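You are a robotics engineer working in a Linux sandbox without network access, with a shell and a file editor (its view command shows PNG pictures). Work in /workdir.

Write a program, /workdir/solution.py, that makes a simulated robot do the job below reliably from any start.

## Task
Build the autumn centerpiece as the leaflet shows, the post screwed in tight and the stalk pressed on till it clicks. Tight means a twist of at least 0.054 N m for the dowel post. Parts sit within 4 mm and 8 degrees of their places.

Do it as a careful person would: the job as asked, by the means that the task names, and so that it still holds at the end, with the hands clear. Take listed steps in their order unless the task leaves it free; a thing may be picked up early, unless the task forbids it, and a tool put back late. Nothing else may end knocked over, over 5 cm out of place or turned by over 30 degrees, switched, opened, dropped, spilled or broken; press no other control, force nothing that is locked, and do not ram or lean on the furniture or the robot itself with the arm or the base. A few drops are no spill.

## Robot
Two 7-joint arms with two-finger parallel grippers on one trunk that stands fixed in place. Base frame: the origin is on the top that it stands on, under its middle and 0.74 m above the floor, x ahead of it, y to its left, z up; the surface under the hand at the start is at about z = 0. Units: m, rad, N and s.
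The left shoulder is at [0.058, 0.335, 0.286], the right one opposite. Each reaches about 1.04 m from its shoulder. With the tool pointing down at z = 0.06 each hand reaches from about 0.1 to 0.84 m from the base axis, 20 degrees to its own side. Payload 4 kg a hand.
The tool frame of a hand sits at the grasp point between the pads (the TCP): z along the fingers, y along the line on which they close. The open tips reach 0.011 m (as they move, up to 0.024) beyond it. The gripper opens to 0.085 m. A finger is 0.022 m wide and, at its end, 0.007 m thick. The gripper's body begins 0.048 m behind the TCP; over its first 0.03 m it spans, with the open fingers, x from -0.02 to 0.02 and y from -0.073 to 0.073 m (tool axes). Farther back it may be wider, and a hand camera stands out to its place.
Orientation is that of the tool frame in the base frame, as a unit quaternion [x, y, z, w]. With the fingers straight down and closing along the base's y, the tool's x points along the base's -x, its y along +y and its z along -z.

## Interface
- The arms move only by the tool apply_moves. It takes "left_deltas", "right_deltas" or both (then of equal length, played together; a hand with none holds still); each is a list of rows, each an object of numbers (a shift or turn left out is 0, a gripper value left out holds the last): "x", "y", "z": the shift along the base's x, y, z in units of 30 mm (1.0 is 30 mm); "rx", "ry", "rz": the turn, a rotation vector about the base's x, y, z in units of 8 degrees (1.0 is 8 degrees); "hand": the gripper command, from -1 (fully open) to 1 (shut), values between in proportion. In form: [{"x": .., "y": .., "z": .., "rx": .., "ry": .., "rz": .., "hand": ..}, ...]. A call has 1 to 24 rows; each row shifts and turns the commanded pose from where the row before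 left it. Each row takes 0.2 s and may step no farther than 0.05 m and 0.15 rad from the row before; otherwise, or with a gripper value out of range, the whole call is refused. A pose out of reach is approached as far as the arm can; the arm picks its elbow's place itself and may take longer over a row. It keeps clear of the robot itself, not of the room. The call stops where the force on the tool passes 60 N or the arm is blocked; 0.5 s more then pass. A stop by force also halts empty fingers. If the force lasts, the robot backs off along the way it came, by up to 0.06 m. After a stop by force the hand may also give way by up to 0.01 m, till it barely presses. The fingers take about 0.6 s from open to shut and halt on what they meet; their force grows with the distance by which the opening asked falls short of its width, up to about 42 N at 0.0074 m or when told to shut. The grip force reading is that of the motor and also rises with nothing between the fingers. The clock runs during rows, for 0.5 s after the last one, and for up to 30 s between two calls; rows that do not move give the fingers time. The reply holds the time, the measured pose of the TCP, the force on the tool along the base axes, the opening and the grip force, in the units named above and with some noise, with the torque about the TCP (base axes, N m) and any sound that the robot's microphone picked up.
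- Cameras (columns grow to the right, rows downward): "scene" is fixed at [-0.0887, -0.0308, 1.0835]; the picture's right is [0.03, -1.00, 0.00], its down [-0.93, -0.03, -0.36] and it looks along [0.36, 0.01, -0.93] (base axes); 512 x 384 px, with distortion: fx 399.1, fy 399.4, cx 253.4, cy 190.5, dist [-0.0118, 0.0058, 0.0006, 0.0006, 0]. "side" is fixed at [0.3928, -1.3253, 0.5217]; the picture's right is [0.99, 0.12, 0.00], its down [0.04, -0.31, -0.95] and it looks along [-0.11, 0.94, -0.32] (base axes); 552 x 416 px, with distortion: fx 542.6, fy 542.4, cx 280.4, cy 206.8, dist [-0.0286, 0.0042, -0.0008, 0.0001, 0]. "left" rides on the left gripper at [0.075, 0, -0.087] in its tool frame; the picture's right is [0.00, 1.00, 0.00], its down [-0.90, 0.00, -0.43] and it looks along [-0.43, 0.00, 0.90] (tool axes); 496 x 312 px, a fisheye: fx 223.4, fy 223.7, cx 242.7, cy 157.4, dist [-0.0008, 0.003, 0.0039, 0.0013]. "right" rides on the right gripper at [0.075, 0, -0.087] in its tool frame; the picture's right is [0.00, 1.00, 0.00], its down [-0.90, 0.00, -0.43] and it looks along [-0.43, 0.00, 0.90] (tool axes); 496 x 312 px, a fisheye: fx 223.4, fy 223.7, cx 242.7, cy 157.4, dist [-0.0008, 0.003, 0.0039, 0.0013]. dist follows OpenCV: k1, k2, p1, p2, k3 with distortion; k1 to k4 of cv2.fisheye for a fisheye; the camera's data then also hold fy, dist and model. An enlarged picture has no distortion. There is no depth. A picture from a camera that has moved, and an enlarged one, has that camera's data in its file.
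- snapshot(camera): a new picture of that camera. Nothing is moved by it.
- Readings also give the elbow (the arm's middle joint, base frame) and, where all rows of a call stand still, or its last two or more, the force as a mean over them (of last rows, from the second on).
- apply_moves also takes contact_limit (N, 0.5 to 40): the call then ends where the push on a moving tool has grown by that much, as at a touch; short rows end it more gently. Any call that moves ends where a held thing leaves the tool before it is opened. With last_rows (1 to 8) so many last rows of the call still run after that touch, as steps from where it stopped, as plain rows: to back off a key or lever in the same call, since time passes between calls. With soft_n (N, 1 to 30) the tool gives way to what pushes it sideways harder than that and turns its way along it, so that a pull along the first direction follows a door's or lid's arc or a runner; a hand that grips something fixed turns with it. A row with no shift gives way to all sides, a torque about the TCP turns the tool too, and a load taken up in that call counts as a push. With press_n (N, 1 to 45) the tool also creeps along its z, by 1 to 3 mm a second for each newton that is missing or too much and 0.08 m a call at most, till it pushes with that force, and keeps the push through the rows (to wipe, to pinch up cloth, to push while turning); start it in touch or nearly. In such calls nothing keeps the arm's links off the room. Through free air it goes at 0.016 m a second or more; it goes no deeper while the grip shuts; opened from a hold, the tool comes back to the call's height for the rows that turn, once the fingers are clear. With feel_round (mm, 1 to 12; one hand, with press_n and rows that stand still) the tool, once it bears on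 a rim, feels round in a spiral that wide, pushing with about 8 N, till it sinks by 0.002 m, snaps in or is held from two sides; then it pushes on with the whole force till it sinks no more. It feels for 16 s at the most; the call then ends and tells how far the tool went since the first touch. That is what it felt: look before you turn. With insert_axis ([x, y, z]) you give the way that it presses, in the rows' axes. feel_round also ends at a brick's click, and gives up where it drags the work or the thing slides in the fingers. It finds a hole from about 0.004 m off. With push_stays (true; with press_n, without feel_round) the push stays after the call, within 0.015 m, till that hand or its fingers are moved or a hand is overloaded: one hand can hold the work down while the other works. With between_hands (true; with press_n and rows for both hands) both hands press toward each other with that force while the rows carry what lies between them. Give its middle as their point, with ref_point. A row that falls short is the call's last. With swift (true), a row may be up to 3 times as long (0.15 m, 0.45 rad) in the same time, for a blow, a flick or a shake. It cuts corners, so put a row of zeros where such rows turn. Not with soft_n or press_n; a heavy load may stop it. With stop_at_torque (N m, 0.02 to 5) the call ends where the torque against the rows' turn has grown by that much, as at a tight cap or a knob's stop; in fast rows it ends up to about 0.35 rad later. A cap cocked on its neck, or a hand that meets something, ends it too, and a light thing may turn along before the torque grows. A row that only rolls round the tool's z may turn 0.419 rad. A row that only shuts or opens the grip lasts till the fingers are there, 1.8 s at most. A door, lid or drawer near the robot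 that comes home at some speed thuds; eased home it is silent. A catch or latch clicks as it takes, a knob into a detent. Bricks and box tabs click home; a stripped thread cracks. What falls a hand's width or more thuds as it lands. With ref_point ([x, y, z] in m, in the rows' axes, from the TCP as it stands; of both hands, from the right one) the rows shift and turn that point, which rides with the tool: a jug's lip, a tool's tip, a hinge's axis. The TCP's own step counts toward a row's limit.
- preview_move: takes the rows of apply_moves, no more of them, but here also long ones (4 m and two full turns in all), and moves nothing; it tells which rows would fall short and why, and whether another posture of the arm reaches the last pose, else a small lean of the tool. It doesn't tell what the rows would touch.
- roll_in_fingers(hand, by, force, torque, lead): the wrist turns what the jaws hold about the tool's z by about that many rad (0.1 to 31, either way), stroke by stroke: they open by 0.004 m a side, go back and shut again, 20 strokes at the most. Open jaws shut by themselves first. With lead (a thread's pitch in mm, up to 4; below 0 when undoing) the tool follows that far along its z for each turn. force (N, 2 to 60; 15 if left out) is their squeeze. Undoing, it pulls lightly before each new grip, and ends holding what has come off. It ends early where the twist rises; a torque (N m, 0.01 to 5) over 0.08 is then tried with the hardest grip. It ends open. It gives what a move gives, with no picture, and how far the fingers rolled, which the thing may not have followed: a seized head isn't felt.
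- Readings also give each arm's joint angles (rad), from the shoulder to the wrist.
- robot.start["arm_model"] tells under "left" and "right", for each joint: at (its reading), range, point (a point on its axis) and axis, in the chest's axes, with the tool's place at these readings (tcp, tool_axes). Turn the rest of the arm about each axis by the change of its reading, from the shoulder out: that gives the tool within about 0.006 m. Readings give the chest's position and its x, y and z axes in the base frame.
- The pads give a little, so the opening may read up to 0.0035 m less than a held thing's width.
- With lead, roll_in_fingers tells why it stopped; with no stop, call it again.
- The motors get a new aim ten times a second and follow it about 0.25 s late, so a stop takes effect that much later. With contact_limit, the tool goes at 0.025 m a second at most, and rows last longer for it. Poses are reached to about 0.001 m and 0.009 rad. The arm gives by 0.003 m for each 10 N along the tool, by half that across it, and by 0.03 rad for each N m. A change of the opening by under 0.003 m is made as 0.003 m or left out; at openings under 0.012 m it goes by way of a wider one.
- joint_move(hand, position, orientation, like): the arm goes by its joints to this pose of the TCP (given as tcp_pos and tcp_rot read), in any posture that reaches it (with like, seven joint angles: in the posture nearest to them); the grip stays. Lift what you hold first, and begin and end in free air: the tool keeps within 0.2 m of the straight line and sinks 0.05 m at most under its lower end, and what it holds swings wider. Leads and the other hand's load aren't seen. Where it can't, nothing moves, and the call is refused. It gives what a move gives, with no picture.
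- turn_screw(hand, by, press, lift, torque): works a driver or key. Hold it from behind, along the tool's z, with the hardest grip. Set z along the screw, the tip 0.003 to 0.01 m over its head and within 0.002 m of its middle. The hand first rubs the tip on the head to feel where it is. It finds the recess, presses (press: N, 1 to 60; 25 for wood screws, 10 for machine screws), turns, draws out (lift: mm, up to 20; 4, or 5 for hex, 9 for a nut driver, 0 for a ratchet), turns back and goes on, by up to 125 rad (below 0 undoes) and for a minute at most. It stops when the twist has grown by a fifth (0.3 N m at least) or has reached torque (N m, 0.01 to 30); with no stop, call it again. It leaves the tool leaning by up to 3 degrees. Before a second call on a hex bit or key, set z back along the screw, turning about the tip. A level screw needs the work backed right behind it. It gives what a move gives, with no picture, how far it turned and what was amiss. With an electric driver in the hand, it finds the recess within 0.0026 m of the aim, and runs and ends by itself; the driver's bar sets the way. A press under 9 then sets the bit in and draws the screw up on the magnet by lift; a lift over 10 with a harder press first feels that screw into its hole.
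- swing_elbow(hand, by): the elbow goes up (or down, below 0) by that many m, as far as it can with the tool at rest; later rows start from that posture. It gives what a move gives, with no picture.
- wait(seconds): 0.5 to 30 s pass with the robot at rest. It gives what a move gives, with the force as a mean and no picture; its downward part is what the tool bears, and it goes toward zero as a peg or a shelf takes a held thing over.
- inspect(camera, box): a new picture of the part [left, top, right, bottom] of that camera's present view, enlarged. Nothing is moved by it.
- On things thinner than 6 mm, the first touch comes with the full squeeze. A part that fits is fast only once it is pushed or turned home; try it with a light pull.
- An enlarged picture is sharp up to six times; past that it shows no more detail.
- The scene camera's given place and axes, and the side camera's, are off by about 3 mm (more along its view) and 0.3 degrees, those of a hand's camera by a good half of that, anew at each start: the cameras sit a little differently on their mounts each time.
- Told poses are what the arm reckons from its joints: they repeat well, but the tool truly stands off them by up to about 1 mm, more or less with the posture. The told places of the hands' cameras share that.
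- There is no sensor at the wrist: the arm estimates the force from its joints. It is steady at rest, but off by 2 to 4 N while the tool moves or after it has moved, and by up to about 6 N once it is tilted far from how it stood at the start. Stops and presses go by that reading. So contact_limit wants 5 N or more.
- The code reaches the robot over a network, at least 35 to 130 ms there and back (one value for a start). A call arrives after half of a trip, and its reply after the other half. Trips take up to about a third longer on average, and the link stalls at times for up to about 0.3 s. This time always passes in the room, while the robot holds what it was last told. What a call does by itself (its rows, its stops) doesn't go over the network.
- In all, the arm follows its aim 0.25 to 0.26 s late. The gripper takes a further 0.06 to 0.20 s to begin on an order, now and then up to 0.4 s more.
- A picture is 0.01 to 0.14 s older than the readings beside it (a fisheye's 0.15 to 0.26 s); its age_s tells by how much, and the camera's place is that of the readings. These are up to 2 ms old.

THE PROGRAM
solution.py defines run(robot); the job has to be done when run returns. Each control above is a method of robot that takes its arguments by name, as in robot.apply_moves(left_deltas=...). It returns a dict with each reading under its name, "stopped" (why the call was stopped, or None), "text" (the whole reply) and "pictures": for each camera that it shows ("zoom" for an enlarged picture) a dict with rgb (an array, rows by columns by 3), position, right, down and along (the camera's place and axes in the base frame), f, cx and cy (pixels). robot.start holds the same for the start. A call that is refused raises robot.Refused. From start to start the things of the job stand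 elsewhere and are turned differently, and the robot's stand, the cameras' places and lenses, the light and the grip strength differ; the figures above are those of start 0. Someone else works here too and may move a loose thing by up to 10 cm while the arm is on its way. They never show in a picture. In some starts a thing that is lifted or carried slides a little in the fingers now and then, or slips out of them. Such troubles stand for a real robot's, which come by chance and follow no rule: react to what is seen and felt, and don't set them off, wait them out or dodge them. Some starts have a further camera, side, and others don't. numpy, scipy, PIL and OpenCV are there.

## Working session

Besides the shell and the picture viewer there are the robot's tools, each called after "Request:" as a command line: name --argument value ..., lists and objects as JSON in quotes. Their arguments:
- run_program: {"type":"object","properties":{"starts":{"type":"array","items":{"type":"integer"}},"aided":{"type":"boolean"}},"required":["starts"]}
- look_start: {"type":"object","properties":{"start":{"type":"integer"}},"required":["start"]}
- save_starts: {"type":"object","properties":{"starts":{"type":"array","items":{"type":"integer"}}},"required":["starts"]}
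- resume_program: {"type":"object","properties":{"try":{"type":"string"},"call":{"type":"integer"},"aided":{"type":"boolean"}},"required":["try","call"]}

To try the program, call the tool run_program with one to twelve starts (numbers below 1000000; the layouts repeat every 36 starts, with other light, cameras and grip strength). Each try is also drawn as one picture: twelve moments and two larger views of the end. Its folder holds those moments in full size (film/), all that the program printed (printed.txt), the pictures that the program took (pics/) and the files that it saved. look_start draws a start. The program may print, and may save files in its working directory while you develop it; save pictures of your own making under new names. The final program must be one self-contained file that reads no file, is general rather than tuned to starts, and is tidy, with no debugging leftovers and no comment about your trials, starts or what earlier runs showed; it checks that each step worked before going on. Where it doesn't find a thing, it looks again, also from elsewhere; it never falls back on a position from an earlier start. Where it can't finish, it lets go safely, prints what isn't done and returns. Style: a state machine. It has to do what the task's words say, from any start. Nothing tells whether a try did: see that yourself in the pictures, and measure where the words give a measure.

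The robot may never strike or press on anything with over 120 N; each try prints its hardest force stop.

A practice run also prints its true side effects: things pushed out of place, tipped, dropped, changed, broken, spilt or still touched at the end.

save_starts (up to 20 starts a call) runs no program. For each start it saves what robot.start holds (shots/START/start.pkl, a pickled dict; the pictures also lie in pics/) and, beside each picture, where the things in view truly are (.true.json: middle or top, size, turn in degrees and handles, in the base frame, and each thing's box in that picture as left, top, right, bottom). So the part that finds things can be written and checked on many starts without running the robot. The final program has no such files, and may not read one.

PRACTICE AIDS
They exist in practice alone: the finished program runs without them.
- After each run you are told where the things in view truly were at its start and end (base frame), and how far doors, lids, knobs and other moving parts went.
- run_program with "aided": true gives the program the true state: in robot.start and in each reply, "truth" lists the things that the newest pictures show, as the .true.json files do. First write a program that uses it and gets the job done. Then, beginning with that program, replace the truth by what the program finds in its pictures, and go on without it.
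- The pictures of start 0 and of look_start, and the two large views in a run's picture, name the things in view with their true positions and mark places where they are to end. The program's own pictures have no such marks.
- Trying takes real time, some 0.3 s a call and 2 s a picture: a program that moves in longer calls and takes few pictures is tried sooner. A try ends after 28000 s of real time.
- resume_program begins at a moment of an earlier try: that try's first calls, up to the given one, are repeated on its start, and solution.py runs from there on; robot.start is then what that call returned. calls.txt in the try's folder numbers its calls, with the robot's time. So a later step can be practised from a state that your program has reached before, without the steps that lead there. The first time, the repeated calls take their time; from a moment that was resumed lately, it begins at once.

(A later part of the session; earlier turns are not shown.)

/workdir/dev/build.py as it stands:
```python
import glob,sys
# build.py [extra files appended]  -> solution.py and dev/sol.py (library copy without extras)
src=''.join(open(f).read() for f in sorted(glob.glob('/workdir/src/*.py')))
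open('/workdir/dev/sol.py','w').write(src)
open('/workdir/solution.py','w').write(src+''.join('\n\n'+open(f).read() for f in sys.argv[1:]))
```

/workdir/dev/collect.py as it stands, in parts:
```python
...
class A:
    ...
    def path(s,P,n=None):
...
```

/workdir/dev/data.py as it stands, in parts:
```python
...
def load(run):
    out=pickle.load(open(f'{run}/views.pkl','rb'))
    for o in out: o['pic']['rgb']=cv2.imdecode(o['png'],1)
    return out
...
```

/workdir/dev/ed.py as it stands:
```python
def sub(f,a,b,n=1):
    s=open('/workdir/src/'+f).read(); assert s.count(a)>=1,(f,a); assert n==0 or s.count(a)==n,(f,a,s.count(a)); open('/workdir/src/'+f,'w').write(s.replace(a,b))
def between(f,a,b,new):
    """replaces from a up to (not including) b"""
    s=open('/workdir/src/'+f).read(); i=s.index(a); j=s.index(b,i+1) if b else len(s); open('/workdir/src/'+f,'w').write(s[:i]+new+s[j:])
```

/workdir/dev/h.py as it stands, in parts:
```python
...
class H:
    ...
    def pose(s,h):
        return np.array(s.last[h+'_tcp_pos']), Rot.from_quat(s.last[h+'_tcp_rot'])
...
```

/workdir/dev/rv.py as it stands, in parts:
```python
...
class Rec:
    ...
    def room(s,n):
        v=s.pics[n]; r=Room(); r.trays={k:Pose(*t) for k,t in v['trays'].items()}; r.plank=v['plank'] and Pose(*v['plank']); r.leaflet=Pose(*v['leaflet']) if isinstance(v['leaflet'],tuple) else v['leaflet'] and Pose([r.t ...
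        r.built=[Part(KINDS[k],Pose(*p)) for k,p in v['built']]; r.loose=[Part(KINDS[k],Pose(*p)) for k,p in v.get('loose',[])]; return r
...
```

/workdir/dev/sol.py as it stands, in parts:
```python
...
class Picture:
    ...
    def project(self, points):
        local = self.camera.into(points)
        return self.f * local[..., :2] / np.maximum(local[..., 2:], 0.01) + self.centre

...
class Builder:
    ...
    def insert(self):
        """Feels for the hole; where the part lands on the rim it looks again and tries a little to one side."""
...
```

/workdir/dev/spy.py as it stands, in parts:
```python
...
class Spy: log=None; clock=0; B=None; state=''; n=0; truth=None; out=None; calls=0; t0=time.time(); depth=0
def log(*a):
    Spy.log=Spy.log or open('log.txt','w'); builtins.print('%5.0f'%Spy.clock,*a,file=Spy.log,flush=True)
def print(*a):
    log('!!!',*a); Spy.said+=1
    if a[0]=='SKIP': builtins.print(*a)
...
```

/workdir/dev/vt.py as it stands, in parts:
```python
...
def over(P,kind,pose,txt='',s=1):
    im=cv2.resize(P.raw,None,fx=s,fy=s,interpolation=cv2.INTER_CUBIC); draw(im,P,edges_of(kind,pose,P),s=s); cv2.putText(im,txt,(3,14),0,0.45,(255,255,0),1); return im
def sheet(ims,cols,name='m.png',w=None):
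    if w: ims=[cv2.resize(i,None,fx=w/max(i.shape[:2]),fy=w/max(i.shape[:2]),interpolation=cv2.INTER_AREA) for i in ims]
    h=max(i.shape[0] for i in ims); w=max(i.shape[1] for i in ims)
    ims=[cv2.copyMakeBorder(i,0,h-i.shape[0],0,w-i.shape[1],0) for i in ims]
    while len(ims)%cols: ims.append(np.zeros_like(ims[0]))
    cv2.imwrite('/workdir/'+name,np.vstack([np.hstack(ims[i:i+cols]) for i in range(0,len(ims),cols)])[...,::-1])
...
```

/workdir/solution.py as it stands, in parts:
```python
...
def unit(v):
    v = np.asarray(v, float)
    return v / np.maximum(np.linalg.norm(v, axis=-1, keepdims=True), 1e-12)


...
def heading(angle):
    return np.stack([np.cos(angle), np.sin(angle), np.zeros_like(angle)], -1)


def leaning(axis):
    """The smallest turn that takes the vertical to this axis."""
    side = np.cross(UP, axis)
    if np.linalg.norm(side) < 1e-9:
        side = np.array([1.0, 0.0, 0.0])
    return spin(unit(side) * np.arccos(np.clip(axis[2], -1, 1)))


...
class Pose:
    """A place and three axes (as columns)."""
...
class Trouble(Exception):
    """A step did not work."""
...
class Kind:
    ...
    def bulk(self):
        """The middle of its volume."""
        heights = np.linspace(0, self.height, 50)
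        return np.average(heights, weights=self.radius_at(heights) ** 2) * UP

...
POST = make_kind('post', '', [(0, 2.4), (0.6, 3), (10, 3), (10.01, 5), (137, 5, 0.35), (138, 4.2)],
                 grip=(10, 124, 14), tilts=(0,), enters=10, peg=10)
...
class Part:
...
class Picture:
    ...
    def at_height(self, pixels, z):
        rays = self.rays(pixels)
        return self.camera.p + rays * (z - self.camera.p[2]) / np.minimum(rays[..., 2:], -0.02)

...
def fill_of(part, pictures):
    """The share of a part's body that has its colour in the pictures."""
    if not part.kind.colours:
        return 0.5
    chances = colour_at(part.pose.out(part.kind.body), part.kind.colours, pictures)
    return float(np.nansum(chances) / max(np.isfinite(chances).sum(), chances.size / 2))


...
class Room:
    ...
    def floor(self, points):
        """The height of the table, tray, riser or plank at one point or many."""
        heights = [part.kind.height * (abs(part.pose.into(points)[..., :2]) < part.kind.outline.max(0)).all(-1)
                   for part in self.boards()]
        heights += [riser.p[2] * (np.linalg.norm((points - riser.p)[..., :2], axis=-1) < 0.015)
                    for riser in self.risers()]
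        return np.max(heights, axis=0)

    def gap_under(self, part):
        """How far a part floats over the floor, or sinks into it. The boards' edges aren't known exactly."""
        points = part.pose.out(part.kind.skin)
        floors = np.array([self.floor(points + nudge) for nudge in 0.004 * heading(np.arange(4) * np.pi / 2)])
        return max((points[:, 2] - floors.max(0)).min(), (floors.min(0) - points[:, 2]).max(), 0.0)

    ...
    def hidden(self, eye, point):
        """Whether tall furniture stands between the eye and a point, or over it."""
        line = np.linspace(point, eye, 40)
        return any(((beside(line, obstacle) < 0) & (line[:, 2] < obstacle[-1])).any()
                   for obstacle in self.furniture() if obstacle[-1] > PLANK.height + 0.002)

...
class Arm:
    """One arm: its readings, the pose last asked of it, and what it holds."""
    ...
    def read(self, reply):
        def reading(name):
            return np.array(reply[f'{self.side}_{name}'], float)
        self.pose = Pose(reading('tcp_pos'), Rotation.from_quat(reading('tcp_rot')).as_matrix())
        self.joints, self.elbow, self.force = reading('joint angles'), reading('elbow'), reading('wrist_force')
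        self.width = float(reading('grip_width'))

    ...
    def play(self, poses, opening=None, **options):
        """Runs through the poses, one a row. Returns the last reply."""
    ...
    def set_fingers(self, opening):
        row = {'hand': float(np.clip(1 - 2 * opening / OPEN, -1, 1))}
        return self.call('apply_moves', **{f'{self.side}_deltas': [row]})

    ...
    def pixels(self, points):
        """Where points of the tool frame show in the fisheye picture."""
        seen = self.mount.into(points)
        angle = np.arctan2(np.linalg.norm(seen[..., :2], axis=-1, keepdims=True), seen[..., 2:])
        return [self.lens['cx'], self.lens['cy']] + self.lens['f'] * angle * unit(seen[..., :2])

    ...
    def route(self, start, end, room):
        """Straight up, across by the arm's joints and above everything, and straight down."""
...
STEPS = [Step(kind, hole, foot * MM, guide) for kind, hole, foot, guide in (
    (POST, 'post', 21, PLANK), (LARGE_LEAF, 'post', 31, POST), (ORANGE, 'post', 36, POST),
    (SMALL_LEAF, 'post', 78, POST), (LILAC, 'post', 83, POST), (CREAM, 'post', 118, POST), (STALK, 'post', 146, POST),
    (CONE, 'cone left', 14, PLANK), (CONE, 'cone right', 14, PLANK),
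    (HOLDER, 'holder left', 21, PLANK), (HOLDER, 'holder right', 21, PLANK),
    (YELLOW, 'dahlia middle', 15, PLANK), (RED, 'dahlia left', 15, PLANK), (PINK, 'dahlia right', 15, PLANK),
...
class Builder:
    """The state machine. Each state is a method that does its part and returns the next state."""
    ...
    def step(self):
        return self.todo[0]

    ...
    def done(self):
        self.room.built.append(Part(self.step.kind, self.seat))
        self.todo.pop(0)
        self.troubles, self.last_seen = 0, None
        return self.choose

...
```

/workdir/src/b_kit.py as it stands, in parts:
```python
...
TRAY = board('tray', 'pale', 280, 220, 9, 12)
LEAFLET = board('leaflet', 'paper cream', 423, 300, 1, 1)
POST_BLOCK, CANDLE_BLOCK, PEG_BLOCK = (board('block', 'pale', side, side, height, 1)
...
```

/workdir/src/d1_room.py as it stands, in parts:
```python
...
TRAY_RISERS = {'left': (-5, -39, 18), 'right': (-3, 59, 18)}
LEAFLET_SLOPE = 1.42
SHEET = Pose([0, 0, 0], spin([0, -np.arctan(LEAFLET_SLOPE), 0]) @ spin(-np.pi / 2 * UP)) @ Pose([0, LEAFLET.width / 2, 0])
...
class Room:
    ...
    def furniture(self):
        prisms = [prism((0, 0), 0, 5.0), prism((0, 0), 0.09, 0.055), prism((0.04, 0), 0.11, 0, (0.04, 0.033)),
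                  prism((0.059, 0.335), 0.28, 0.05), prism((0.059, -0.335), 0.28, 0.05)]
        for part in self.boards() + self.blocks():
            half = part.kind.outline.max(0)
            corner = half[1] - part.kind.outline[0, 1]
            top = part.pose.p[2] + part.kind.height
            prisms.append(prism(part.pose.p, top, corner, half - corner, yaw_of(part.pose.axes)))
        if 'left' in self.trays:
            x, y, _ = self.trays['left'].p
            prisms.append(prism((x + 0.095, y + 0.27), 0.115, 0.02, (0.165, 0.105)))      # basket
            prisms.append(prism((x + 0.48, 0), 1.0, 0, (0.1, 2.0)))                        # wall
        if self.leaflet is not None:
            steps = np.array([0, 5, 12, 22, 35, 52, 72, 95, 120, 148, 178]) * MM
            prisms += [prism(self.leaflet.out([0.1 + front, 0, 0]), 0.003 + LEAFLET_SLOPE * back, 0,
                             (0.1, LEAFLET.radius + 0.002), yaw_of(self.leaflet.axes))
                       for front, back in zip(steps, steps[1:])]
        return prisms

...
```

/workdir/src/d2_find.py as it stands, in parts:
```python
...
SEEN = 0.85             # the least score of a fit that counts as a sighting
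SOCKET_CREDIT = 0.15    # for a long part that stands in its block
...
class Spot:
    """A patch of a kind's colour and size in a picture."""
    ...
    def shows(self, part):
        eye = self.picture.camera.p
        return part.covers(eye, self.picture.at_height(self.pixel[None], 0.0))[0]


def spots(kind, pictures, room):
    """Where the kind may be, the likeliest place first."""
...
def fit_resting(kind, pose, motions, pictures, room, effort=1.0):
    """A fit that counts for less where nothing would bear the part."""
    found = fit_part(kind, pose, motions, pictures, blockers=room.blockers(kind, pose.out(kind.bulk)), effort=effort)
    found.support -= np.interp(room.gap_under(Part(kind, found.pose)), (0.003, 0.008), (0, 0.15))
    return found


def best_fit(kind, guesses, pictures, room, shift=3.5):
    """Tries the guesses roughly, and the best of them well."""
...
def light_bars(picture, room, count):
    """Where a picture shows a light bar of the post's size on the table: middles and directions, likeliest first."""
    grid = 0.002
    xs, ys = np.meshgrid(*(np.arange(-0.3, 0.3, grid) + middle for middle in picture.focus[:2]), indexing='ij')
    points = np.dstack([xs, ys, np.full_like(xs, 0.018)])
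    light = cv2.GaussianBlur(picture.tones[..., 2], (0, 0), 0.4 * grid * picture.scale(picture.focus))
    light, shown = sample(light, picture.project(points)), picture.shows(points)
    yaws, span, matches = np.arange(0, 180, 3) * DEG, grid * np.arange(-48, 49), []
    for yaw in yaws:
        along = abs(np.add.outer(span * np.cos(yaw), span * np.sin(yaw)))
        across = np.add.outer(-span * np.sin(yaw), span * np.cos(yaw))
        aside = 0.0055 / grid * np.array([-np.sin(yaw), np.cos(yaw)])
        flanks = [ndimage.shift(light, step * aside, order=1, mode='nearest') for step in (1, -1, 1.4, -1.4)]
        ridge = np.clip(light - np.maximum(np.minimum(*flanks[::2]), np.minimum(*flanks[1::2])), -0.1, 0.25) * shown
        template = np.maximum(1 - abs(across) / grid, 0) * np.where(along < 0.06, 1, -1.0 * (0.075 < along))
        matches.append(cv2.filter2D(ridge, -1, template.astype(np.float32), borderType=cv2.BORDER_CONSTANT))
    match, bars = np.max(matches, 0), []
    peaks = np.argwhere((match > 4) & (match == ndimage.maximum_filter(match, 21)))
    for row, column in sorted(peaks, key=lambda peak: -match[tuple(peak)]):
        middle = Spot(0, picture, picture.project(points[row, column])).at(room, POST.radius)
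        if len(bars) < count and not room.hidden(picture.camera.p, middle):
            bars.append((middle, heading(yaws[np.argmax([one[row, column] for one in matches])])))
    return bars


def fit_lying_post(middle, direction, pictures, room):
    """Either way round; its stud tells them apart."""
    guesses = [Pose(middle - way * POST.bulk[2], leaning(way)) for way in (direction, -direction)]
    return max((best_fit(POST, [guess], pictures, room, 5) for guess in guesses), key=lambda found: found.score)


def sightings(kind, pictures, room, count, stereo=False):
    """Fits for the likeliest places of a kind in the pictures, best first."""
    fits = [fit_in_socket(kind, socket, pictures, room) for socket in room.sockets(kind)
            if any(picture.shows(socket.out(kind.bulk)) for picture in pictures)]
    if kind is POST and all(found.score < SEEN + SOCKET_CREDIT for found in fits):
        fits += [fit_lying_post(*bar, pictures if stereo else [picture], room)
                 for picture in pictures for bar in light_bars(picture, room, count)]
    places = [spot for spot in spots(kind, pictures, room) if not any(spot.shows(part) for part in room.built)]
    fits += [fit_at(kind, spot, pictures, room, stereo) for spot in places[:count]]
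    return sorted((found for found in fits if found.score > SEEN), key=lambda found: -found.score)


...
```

```bash
cd /workdir; python3 - <<'E'
import sys; sys.path.insert(0,'dev')
from ed import *
sub('b_kit.py',"'paper cream', 423, 300, 1, 1)","'paper cream', 420, 297, 0.5, 1)")
sub('d1_room.py',"LEAFLET_SLOPE = 1.42","LEAFLET_SLOPE = 1.8")
sub('d1_room.py',"[0, 5, 12, 22, 35, 52, 72, 95, 120, 148, 178]","[0, 4, 9, 17, 27, 40, 55, 73, 93, 116, 145]")
sub('d2_find.py',"+ 0.163\n","+ 0.16\n")
E
python3 dev/build.py; cat > /tmp/t.py <<'E'
import sys; sys.path.insert(0,'/workdir/dev')
from rv import *
R=Rec('018_start7'); pt=np.array([0.249,0.06,0.036])
for n,v in R.pics.items():
    if v['state']=='search' and n<39:
        P=R[n]; R.cache.clear(); room=R.room(n); t0=time.time()
        bars=light_bars(P,room,3); t1=time.time()
        print(n,P.shows(pt,60),'%.1fs'%(t1-t0),[(np.round(b[0]*1000).tolist(),'%.2f'%f.score,np.round(f.pose.axis,1).tolist()) for b in bars for f in [fit_lying_post(*b,[P],room)]],'%.1fs'%(time.time()-t1))
E
(python3 dev/osurvey.py 018_start5 018_start7 018_start9 018_start11 > /tmp/o1.out 2>&1 &) ; python3 /tmp/t.py; sleep 100; cat /tmp/o1.out
```

```text
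19 True 1.4s [([249.0, 61.0, 36.0], '1.09', [0.8, 0.6, -0.0]), ([397.0, -71.0, 14.0], '0.71', [1.0, -0.0, -0.0]), ([354.0, -73.0, 14.0], '0.78', [-1.0, 0.0, 0.1])] 0.6s
20 True 1.4s [([247.0, 61.0, 36.0], '1.06', [0.8, 0.7, 0.0]), ([400.0, -72.0, 14.0], '0.67', [-1.0, -0.1, -0.2]), ([459.0, -72.0, 14.0], '0.68', [-1.0, -0.0, 0.0])] 0.6s
21 True 1.3s [([248.0, 58.0, 36.0], '1.02', [-0.8, -0.6, 0.0]), ([278.0, 87.0, 36.0], '0.69', [0.8, 0.6, -0.1]), ([295.0, 325.0, 14.0], '0.68', [1.0, 0.0, -0.0])] 0.7s
22 True 1.5s [([248.0, 63.0, 36.0], '1.22', [-0.8, -0.6, 0.0]), ([277.0, 87.0, 36.0], '0.85', [0.7, 0.7, 0.0]), ([-63.0, 97.0, 5.0], '0.89', [-0.0, 1.0, -0.1])] 0.6s
23 True 1.5s [([248.0, 59.0, 36.0], '1.13', [0.8, 0.6, -0.0]), ([277.0, 86.0, 36.0], '0.92', [0.8, 0.6, 0.0]), ([223.0, -3.0, 5.0], '0.42', [0.4, 0.9, -0.3])] 0.4s
24 False 0.9s [([271.0, 82.0, 36.0], '0.73', [0.7, 0.7, -0.3]), ([507.0, 142.0, 5.0], '0.68', [0.1, 1.0, -0.1]), ([507.0, 265.0, 5.0], '0.75', [0.0, -1.0, -0.0])] 0.5s
25 False 1.3s [([507.0, 269.0, 5.0], '0.60', [0.0, 1.0, 0.0]), ([401.0, 18.0, 5.0], '0.93', [-0.0, -1.0, 0.0]), ([507.0, 134.0, 5.0], '0.78', [0.1, 1.0, -0.0])] 0.5s
26 False 1.3s [([358.0, -414.0, 5.0], '0.81', [1.0, -0.3, 0.1]), ([287.0, -435.0, 5.0], '0.77', [-0.8, 0.7, 0.0]), ([277.0, -358.0, 5.0], '0.70', [0.9, -0.4, 0.1])] 0.5s
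27 False 1.3s [([304.0, -429.0, 5.0], '0.88', [0.8, -0.6, -0.0]), ([-63.0, -89.0, 5.0], '0.86', [-0.0, 1.0, -0.0]), ([317.0, -396.0, 5.0], '0.72', [0.9, -0.5, -0.0])] 0.5s
28 False 1.3s [([290.0, 326.0, 14.0], '0.74', [1.0, 0.0, -0.0]), ([355.0, 475.0, 14.0], '0.86', [1.0, 0.0, 0.1]), ([152.0, 405.0, 5.0], '0.78', [-1.0, 0.0, -0.1])] 0.6s
29 False 1.3s [([300.0, -410.0, 5.0], '0.68', [-0.7, -0.6, -0.3]), ([401.0, -73.0, 14.0], '0.64', [-1.0, -0.0, 0.1]), ([507.0, 2.0, 5.0], '0.72', [-0.0, -1.0, -0.0])] 0.5s
30 False 1.4s [([290.0, 326.0, 14.0], '0.58', [-1.0, 0.0, -0.1]), ([205.0, 665.0, 5.0], '0.43', [-0.0, -1.0, 0.1]), ([166.0, 406.0, 5.0], '0.71', [1.0, 0.0, -0.0])] 0.6s
31 False 1.3s [([507.0, 279.0, 5.0], '0.81', [0.0, 1.0, -0.1]), ([282.0, 326.0, 14.0], '0.76', [1.0, -0.0, 0.0]), ([316.0, 471.0, 14.0], '0.75', [1.0, 0.0, 0.1])] 0.4s
32 False 1.0s [([65.0, -734.0, 5.0], '0.52', [-1.0, 0.1, 0.1]), ([347.0, -415.0, 5.0], '0.66', [1.0, -0.2, 0.1]), ([324.0, -444.0, 5.0], '0.81', [0.9, -0.4, 0.0])] 0.3s
33 False 0.9s [([-82.0, -423.0, 5.0], '0.78', [-0.1, 1.0, -0.1]), ([-75.0, -491.0, 5.0], '0.73', [0.0, -1.0, -0.0]), ([310.0, -400.0, 5.0], '0.66', [-0.7, 0.7, 0.1])] 0.3s
34 False 0.9s [([349.0, -456.0, 5.0], '0.83', [-1.0, -0.3, -0.1]), ([352.0, -431.0, 5.0], '0.87', [1.0, 0.2, 0.0]), ([289.0, -439.0, 5.0], '0.71', [-0.9, 0.4, -0.3])] 0.3s
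35 False 0.9s [([305.0, -404.0, 5.0], '0.69', [-0.8, 0.6, -0.2]), ([234.0, -867.0, 5.0], '0.59', [1.0, -0.0, -0.0]), ([322.0, -435.0, 5.0], '0.87', [-0.9, 0.5, 0.0])] 0.3s
36 False 1.2s [([80.0, -833.0, 5.0], '0.52', [0.0, 1.0, -0.1]), ([-79.0, -428.0, 5.0], '0.58', [0.1, -1.0, 0.1]), ([41.0, -883.0, 5.0], '0.57', [1.0, -0.0, 0.0])] 0.4s
37 False 1.1s [([352.0, -430.0, 5.0], '0.76', [-1.0, -0.2, 0.0]), ([655.0, -822.0, 5.0], '0.78', [-0.4, 0.9, 0.1]), ([441.0, -417.0, 5.0], '0.63', [0.9, 0.4, -0.1])] 0.4s
38 True 1.1s [([249.0, 61.0, 36.0], '1.16', [-0.8, -0.6, 0.0]), ([459.0, -152.0, 14.0], '0.62', [0.9, -0.2, 0.2]), ([394.0, -71.0, 14.0], '0.72', [1.0, -0.0, 0.1])] 0.4s
018_start5 10 boards 1.43 1.04 1.16 leaflet [ 171. -331.   -0.] -0.8 ['stalk at [ 513. -511.    7.] tilt 95', 'holder off 7 tilt 84/34'] MISSING [] 29s
018_start7 10 boards 1.49 1.29 1.14 leaflet [ 152. -282.    0.] -0.1 ['orange pumpkin off 12 tilt 38/0', 'stalk at [ 309. -279.   14.] tilt 96', 'cone off 8 tilt 0/0'] MISSING [] 26s
018_start9 10 boards 1.70 1.03 1.55 leaflet [ 156. -308.    0.] -2.2 ['post off 199 tilt 88/0', 'stalk at [ 547. -583.    9.] tilt 89'] MISSING [] 41s
```

```bash
cd /workdir; python3 - <<'E'
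import sys; sys.path.insert(0,'dev')
from ed import *
sub('d2_find.py',"all(found.score < SEEN + SOCKET_CREDIT for found in fits)","all(found.score < SEEN for found in fits)")
sub('d2_find.py',"""    return max((best_fit(POST, [guess], pictures, room, 5) for guess in guesses), key=lambda found: found.score)
""","""    found = max((best_fit(POST, [guess], pictures, room, 5) for guess in guesses), key=lambda found: found.score)
    return replace(found, fill=0.4 * fill_of(Part(replace(POST, colours=('pale', 'cream')), found.pose), pictures))
""")
E
python3 dev/build.py dev/spy.py; python3 -c "import ast;ast.parse(open('solution.py').read())"; cat /tmp/o1.out | tail -1
```

```text
018_start11 12 boards 1.39 1.12 1.29 leaflet [ 160. -271.    0.] 0.7 ['stalk at [ 431. -269.   15.] tilt 96', 'holder off 8 tilt 1/0'] MISSING [] 45s
```

Request:
run_program --starts '[0,9,12]' --aided true

```text
start 0: the program ran to its end; ended at 1272 s after 753 calls; force stops 0; side effects: none; picture: runs/020_start0/film.png
truly, at the start (base frame, m): centerpiece plank middle [0.257, -0.006, 0.016], turned 28.0 degrees; large wooden leaf middle [0.345, 0.241, 0.021], turned -90.0 degrees; orange wooden pumpkin middle [0.107, 0.228, 0.021], turned 102.0 degrees; small wooden leaf middle [0.347, -0.271, 0.021], turned -90.0 degrees; lilac wooden pumpkin middle [0.107, -0.205, 0.018], turned -77.0 degrees; cream wooden pumpkin middle [0.505, 0.321, 0.017], turned -126.0 degrees; candle holder middle [0.252, 0.28, 0.025], turned -90.0 degrees; dinner candle middle [0.445, 0.352, 0.063], turned -90.0 degrees; pegged pine cone middle [0.39, 0.341, 0.044], turned 11.0 degrees; candle holder middle [0.33, -0.48, 0.017], turned -176.0 degrees; dinner candle middle [0.445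, -0.38, 0.063], turned -90.0 degrees; pegged pine cone middle [0.472, -0.302, 0.044], turned 93.0 degrees; red silk dahlia middle [0.255, 0.352, 0.04], turned -90.0 degrees; yellow silk dahlia middle [0.237, -0.344, 0.04], turned 77.0 degrees; pink silk dahlia middle [0.098, -0.474, 0.031], turned 90.0 degrees; dowel post middle [0.445, 0.28, 0.078], turned -90.0 degrees
truly, at the end (base frame, m): centerpiece plank middle [0.257, -0.005, 0.016], turned 27.0 degrees; large wooden leaf middle [0.252, 0.009, 0.033], turned -153.0 degrees; orange wooden pumpkin middle [0.25, 0.008, 0.057], turned -153.0 degrees; small wooden leaf middle [0.25, 0.008, 0.08], turned 28.0 degrees; lilac wooden pumpkin middle [0.25, 0.008, 0.1], turned -117.0 degrees; cream wooden pumpkin middle [0.25, 0.008, 0.132], turned 162.0 degrees; candle holder middle [0.371, 0.054, 0.037], turned -56.0 degrees; dinner candle middle [0.372, 0.054, 0.089], turned -123.0 degrees; pegged pine cone middle [0.307, 0.056, 0.048], turned 47.0 degrees; candle holder middle [0.144, -0.063, 0.037], turned 139.0 degrees; dinner candle middle [0.144, -0.063, 0.089], turned 13.0 degrees; pegged pine cone middle [0.179, -0.009, 0.048], turned 160.0 degrees; red silk dahlia middle [0.222, -0.069, 0.046], turned 148.0 degrees; yellow silk dahlia middle [0.279, -0.047, 0.046], turned 21.0 degrees; pink silk dahlia middle [0.328, -0.014, 0.046], turned 171.0 degrees; dowel post middle [0.25, 0.008, 0.09], turned -130.0 degrees

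start 9: the program ran to its end; ended at 1123 s after 671 calls; force stops 0; side effects: none; picture: runs/020_start9/film.png
truly, at the start (base frame, m): centerpiece plank middle [0.319, -0.185, 0.016], turned 95.0 degrees; large wooden leaf middle [0.345, 0.091, 0.021], turned -90.0 degrees; orange wooden pumpkin middle [0.2, 0.025, 0.026], turned -106.0 degrees; small wooden leaf middle [0.347, -0.421, 0.021], turned -90.0 degrees; lilac wooden pumpkin middle [0.136, -0.417, 0.018], turned 138.0 degrees; cream wooden pumpkin middle [0.415, 0.06, 0.023], turned -91.0 degrees; candle holder middle [0.252, 0.13, 0.025], turned -90.0 degrees; dinner candle middle [0.445, 0.202, 0.063], turned -90.0 degrees; pegged pine cone middle [0.342, 0.231, 0.044], turned -64.0 degrees; candle holder middle [0.36, -0.533, 0.025], turned 100.0 degrees; dinner candle middle [0.445, -0.53, 0.063], turned -90.0 degrees; pegged pine cone middle [0.461, -0.469, 0.044], turned -22.0 degrees; red silk dahlia middle [0.255, 0.202, 0.04], turned -90.0 degrees; yellow silk dahlia middle [0.063, -0.541, 0.031], turned 156.0 degrees; pink silk dahlia middle [0.158, -0.544, 0.031], turned -116.0 degrees; dowel post middle [0.445, 0.13, 0.078], turned -90.0 degrees
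truly, at the end (base frame, m): centerpiece plank middle [0.319, -0.184, 0.016], turned 95.0 degrees; large wooden leaf middle [0.304, -0.185, 0.033], turned -85.0 degrees; orange wooden pumpkin middle [0.304, -0.186, 0.057], turned -76.0 degrees; small wooden leaf middle [0.304, -0.186, 0.08], turned 94.0 degrees; lilac wooden pumpkin middle [0.304, -0.185, 0.1], turned -84.0 degrees; cream wooden pumpkin middle [0.304, -0.186, 0.132], turned -124.0 degrees; candle holder middle [0.309, -0.057, 0.037], turned 42.0 degrees; dinner candle middle [0.309, -0.057, 0.089], turned -123.0 degrees; pegged pine cone middle [0.281, -0.115, 0.048], turned 97.0 degrees; candle holder middle [0.33, -0.312, 0.037], turned 165.0 degrees; dinner candle middle [0.33, -0.312, 0.089], turned -48.0 degrees; pegged pine cone middle [0.293, -0.258, 0.048], turned 170.0 degrees; red silk dahlia middle [0.364, -0.241, 0.046], turned -10.0 degrees; yellow silk dahlia middle [0.366, -0.18, 0.046], turned -102.0 degrees; pink silk dahlia middle [0.354, -0.121, 0.046], turned 53.0 degrees; dowel post middle [0.304, -0.186, 0.09], turned -122.0 degrees

start 12: the program ran to its end; ended at 601 s after 300 calls; force stops 0; side effects: none; picture: runs/020_start12/film.png
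truly, at the start (base frame, m): centerpiece plank middle [0.25, -0.111, 0.016], turned 160.0 degrees; large wooden leaf middle [0.295, 0.141, 0.021], turned -90.0 degrees; orange wooden pumpkin middle [0.075, 0.073, 0.021], turned 175.0 degrees; small wooden leaf middle [0.297, -0.371, 0.021], turned -90.0 degrees; lilac wooden pumpkin middle [0.165, -0.326, 0.027], turned 57.0 degrees; cream wooden pumpkin middle [0.371, 0.079, 0.023], turned -14.0 degrees; candle holder middle [0.201, 0.145, 0.025], turned 145.0 degrees; dinner candle middle [0.395, 0.252, 0.063], turned -90.0 degrees; pegged pine cone middle [0.34, 0.278, 0.044], turned -143.0 degrees; candle holder middle [0.277, -0.513, 0.025], turned -176.0 degrees; dinner candle middle [0.395, -0.48, 0.063], turned -90.0 degrees; pegged pine cone middle [0.603, -0.408, 0.021], turned 85.0 degrees; red silk dahlia middle [0.096, 0.158, 0.031], turned 55.0 degrees; yellow silk dahlia middle [0.069, -0.427, 0.031], turned 72.0 degrees; pink silk dahlia middle [0.162, -0.506, 0.04], turned -21.0 degrees; dowel post middle [0.395, 0.18, 0.078], turned -90.0 degrees
truly, at the end (base frame, m): centerpiece plank middle [0.25, -0.111, 0.016], turned 160.0 degrees; large wooden leaf middle [0.295, 0.141, 0.021], turned -90.0 degrees; orange wooden pumpkin middle [0.075, 0.073, 0.021], turned 175.0 degrees; small wooden leaf middle [0.297, -0.371, 0.021], turned -90.0 degrees; lilac wooden pumpkin middle [0.165, -0.326, 0.027], turned 57.0 degrees; cream wooden pumpkin middle [0.371, 0.079, 0.023], turned -14.0 degrees; candle holder middle [0.201, 0.145, 0.025], turned 145.0 degrees; dinner candle middle [0.395, 0.252, 0.063], turned -90.0 degrees; pegged pine cone middle [0.34, 0.278, 0.044], turned -143.0 degrees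; candle holder middle [0.277, -0.513, 0.025], turned -176.0 degrees; dinner candle middle [0.395, -0.48, 0.063], turned -90.0 degrees; pegged pine cone middle [0.603, -0.408, 0.021], turned 85.0 degrees; red silk dahlia middle [0.096, 0.158, 0.031], turned 55.0 degrees; yellow silk dahlia middle [0.069, -0.427, 0.031], turned 72.0 degrees; pink silk dahlia middle [0.162, -0.506, 0.04], turned -21.0 degrees; dowel post middle [0.27, -0.034, 0.03], turned 144.0 degrees
```

```bash
cd /workdir; python3 dev/sum.py 020 | cut -c1-300; sed -n '18,200p' runs/020_start12/log.txt | cut -c1-170 | head -70
```

```text
# 0 1272 END 0 real 1824
    stalk | carry: STOP: the held thing left the tool
# 9 1123 END 0 real 1600
# 12 601 END 16 real 758
    post | carry: STOP: the held thing left the tool; ~post; locate: is not where it was x2; search: is nowhere to be seen x2
   78 == post at post #36 real 131
   89     locate post pics [14, 15] 0.87(0.71)+0.50 err [ 0.4 -0.1 -0.8] tilt 0/0
   89     plan left  tilt -0 price 0.0 w 10 cost 0.0+0.0 open 26 drop 0 #46
  103     load d[-0.5 -0.6  0.3] 0.4deg post pics [18] 0.85(0.85)+0.50 err [ 0.1 -0.1 -0.9] tilt 0/0
  113     apply_moves #62 stopped in row 8 (left hand): the held thing left the tool  F [-0.5 -0.2 -0.4] z 191.4
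  113 !!! carry: the left arm was stopped on its way: stopped in row 8 (left hand): the held thing left the tool; the commanded pose is now the measured one
  113    recover #62
  115 == post at post #64 real 196
  115    search #64
  119     ~~ moved dowel post [ 235.0 -168.0  121.0] -> [270.0 -34.0  30.0] tilt 0 112 yaw -133.0 144.0
  196 == post at post #97 real 308
  204     FAILED post pics [28] 0.32(0.45)+0.50 err [ 52.2 259.7 -14.5] tilt 97/112
  204 !!! locate: the post is not where it was
  204    recover #104
  218 == post at post #106 real 349
  218    search #106
  367 !!! search: the post is nowhere to be seen
  367    recover #184
  372 == post at post #186 real 541
  372    search #186
  533 !!! search: the post is nowhere to be seen
  533    recover #268
  538 == post at post #270 real 697
  538    search #270
  573 == post at post #289 real 729
  581     FAILED post pics [74] 0.13(0.19)+0.50 err [-18.7 256.9 -17.7] tilt 93/112
  581 !!! locate: the post is not where it was
  581    recover #296
  601 !!! not done: post at post
  601 !!! not done: large leaf at post
  601 !!! not done: orange pumpkin at post
  601 !!! not done: small leaf at post
  601 !!! not done: lilac pumpkin at post
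  601 !!! not done: cream pumpkin at post
  601 !!! not done: stalk at post
  601 !!! not done: cone at cone left
  601 !!! not done: cone at cone right
  601 !!! not done: holder at holder left
  601 !!! not done: holder at holder right
  601 !!! not done: yellow dahlia at dahlia middle
  601 !!! not done: red dahlia at dahlia left
  601 !!! not done: pink dahlia at dahlia right
  601 !!! not done: candle at holder left
  601 !!! not done: candle at holder right
  601 END 16 real 758
```

View /workdir/runs/020_start0/film.png

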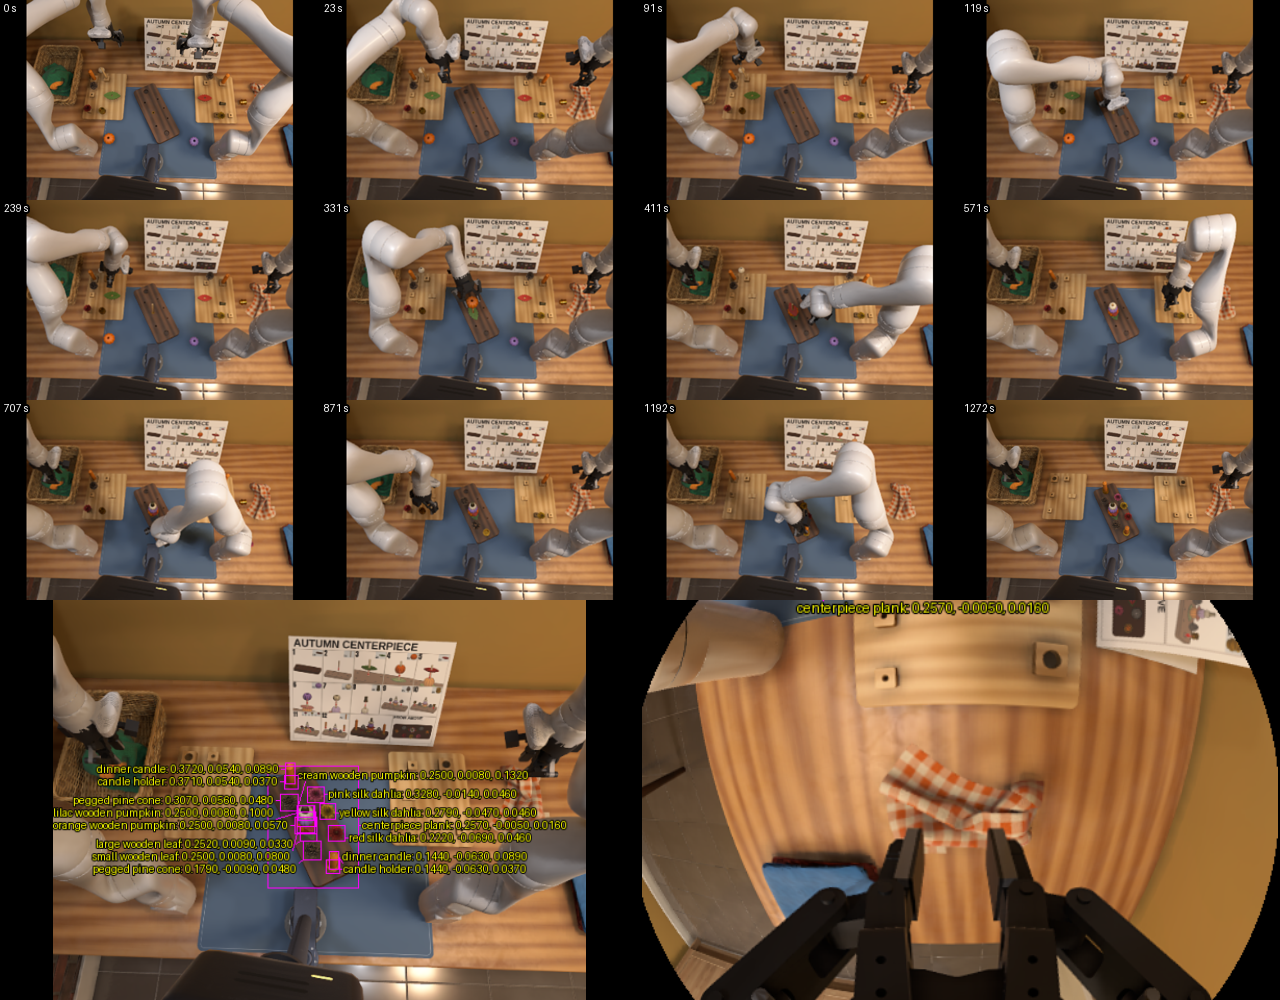

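```bash
cd /workdir; cat > /tmp/t.py <<'E'
import sys; sys.path.insert(0,'/workdir/dev')
from rv import *
R=Rec('020_start12'); pt=np.array([0.270,-0.034,0.03]); ims=[]
for n,v in R.pics.items():
    if v['state']=='search' and n<50:
        P=R[n]; R.cache.clear(); room=R.room(n)
        if not P.shows(pt,60): continue
        bars=light_bars(P,room,3); fs=[fit_lying_post(*b,[P],room) for b in bars]
        print(n,[(np.round(b[0]*1000).tolist(),'%.2f+%.2f'%(f.support,f.fill),np.round(f.pose.axis,1).tolist()) for b,f in zip(bars,fs)])
        c=P.project(pt).astype(int); ims.append(cv2.copyMakeBorder(over(P,POST,fs[0].pose),200,200,200,200,0)[c[1]:c[1]+400,c[0]:c[0]+400])
sheet(ims[:4],4)
E
python3 /tmp/t.py
```

```text
20 [([262.0, -28.0, 5.0], '0.52+0.30', [0.3, 0.9, -0.1]), ([476.0, -26.0, 5.0], '0.32+0.01', [0.0, -1.0, -0.1]), ([353.0, 7.0, 5.0], '0.56+0.01', [0.0, -1.0, -0.0])]
21 [([257.0, -41.0, 5.0], '0.47+0.34', [-0.4, -0.9, -0.1]), ([475.0, -20.0, 5.0], '0.35+0.04', [-0.1, -1.0, -0.1]), ([473.0, -159.0, 5.0], '0.49+0.01', [0.1, 1.0, -0.1])]
22 [([272.0, -23.0, 5.0], '0.40+0.29', [0.2, 1.0, -0.0]), ([349.0, -4.0, 5.0], '0.64+0.00', [-0.0, -1.0, 0.0]), ([329.0, -324.0, 14.0], '0.50+0.37', [-1.0, -0.0, -0.0])]
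23 [([291.0, -42.0, 5.0], '0.56+0.31', [0.1, -1.0, -0.1]), ([-109.0, -91.0, 5.0], '0.46+0.00', [0.1, -1.0, 0.3]), ([287.0, 78.0, 14.0], '0.29+0.32', [-1.0, 0.0, -0.1])]
24 [([283.0, -29.0, 5.0], '0.53+0.31', [-0.0, -1.0, 0.0]), ([343.0, -322.0, 14.0], '0.38+0.35', [1.0, -0.0, 0.0]), ([276.0, -324.0, 14.0], '0.28+0.35', [-1.0, 0.0, 0.0])]
32 [([281.0, -32.0, 5.0], '0.53+0.31', [0.1, 1.0, -0.1]), ([284.0, 76.0, 14.0], '0.33+0.28', [-1.0, -0.0, -0.0]), ([241.0, 74.0, 14.0], '0.39+0.27', [1.0, 0.0, 0.0])]
37 [([291.0, -31.0, 5.0], '0.57+0.29', [-0.0, -1.0, 0.2]), ([-90.0, 34.0, 5.0], '0.46+0.00', [1.0, -0.0, 0.1]), ([-108.0, -99.0, 5.0], '0.55+0.00', [-0.0, 1.0, -0.1])]
39 [([279.0, -30.0, 5.0], '0.54+0.29', [0.1, 1.0, -0.1]), ([328.0, -325.0, 14.0], '0.51+0.39', [-1.0, -0.1, -0.0]), ([272.0, -325.0, 14.0], '0.27+0.32', [1.0, 0.0, 0.1])]
41 [([300.0, -30.0, 5.0], '0.56+0.24', [-0.2, 1.0, -0.1]), ([341.0, -323.0, 14.0], '0.40+0.34', [-1.0, -0.0, -0.1]), ([262.0, -325.0, 14.0], '0.23+0.33', [1.0, 0.1, 0.2])]
```

View /workdir/m.png

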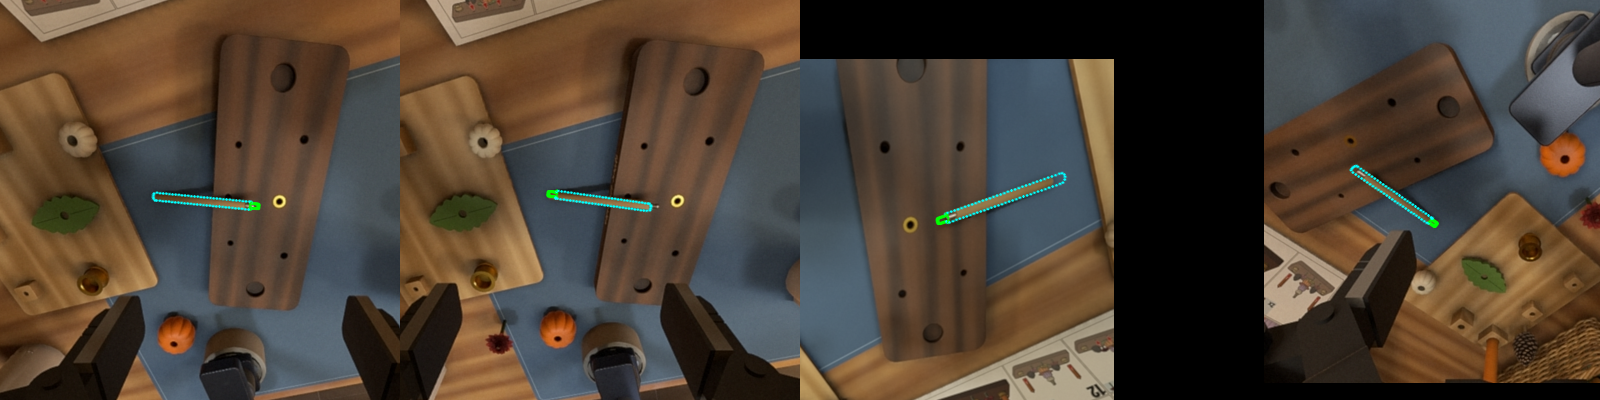

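```bash
cd /workdir; python3 - <<'E'
import sys; sys.path.insert(0,'dev')
from ed import *
f='d2_find.py'
sub(f,"""    found.support -= np.interp(room.gap_under(Part(kind, found.pose)), (0.003, 0.008), (0, 0.15))
""","""    found.support -= np.interp(room.gap_under(Part(kind, found.pose)), (0.003, 0.008), (0, 0.15))
    if kind is POST:
        found.fill = 0.45 * fill_of(Part(replace(POST, colours=('pale', 'cream')), found.pose), pictures)
""")
sub(f,"""on the table: middles and directions, likeliest first.\"\"\"""","""on the table: the pixels of its ends, likeliest first.\"\"\"""")
between(f,"        middle = Spot(0, picture, picture.project(points[row, column]))","def sightings(",'''        middle, along = points[row, column], heading(yaws[np.argmax([one[row, column] for one in matches])])
        if len(bars) < count and not room.hidden(picture.camera.p, middle):
            bars.append(picture.project(middle + np.outer([-0.064, 0.064], along)))
    return bars


def lying_poses(ends, picture, room):
    """The lowest pose, either way round, in which the post shows with its ends at these pixels."""
    heights = np.arange(POST.radius, 0.08, 0.002)[:, None]
    first, second = (picture.at_height(end, heights) for end in ends)
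    lines = np.linspace(first[:, None], second[None], 25)
    clear = (lines[..., 2] - room.floor(lines) > POST.radius - 0.0021).all(0)
    line = lines.reshape(25, -1, 3)[:, np.where(clear, lines[12, ..., 2], np.inf).argmin()]
    return [Pose(line[12] - way * POST.bulk[2], leaning(way)) for way in unit([line[0] - line[-1], line[-1] - line[0]])]


''')
between(f,"        fits += [fit_lying_post(","    places = [spot for spot in spots(","""        fits += [best_fit(POST, [guess], pictures if stereo else [picture], room, 5) for picture in pictures
                 for ends in light_bars(picture, room, count) for guess in lying_poses(ends, picture, room)]
""")
E
cat > dev/drop.py <<'E'
# practice-only: drops parts in mid-carry
class Drop: chance=0.0; kinds=(); pending=False; rng=None; done=set(); only=None
_travel=Arm.travel
def travel(s,end,room,opening=None):
    B=Spy.B
    if s.load is not None and Spy.state=='carry' and B.step.name not in Drop.done:
        Drop.done.add(B.step.name)
        Drop.rng=Drop.rng or np.random.default_rng(int(abs(room.plank.p[1])*1e7))
        if Drop.rng.random()<Drop.chance or s.load.kind in Drop.kinds:
            P=s.route(s.aim,end,room); k=max(2,int(Drop.rng.uniform(0.15,1)*len(P)))
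            s.play(P[:k-1]); s.play(P[k-1:k+1],0.085); s.set_fingers(0); log('    DROPPED at',s.pose.p*1000)
            raise Trouble('dropped on purpose')
    return _travel(s,end,room,opening)
Arm.travel=travel
_init=Builder.__init__
def init(s,robot):
    _init(s,robot)
    if Drop.only: s.todo=[STEPS[i] for i in Drop.only]
Builder.__init__=init
E
cat dev/build.py; echo "Drop.kinds=(POST,); Drop.only=[0]; TRIES=6" > /tmp/cfg.py; python3 dev/build.py dev/spy.py dev/drop.py /tmp/cfg.py; tail -3 solution.py
```

```text
import glob,sys
# build.py [extra files appended]  -> solution.py and dev/sol.py (library copy without extras)
src=''.join(open(f).read() for f in sorted(glob.glob('/workdir/src/*.py')))
open('/workdir/dev/sol.py','w').write(src)
open('/workdir/solution.py','w').write(src+''.join('\n\n'+open(f).read() for f in sys.argv[1:]))


Drop.kinds=(POST,); Drop.only=[0]; TRIES=6
```

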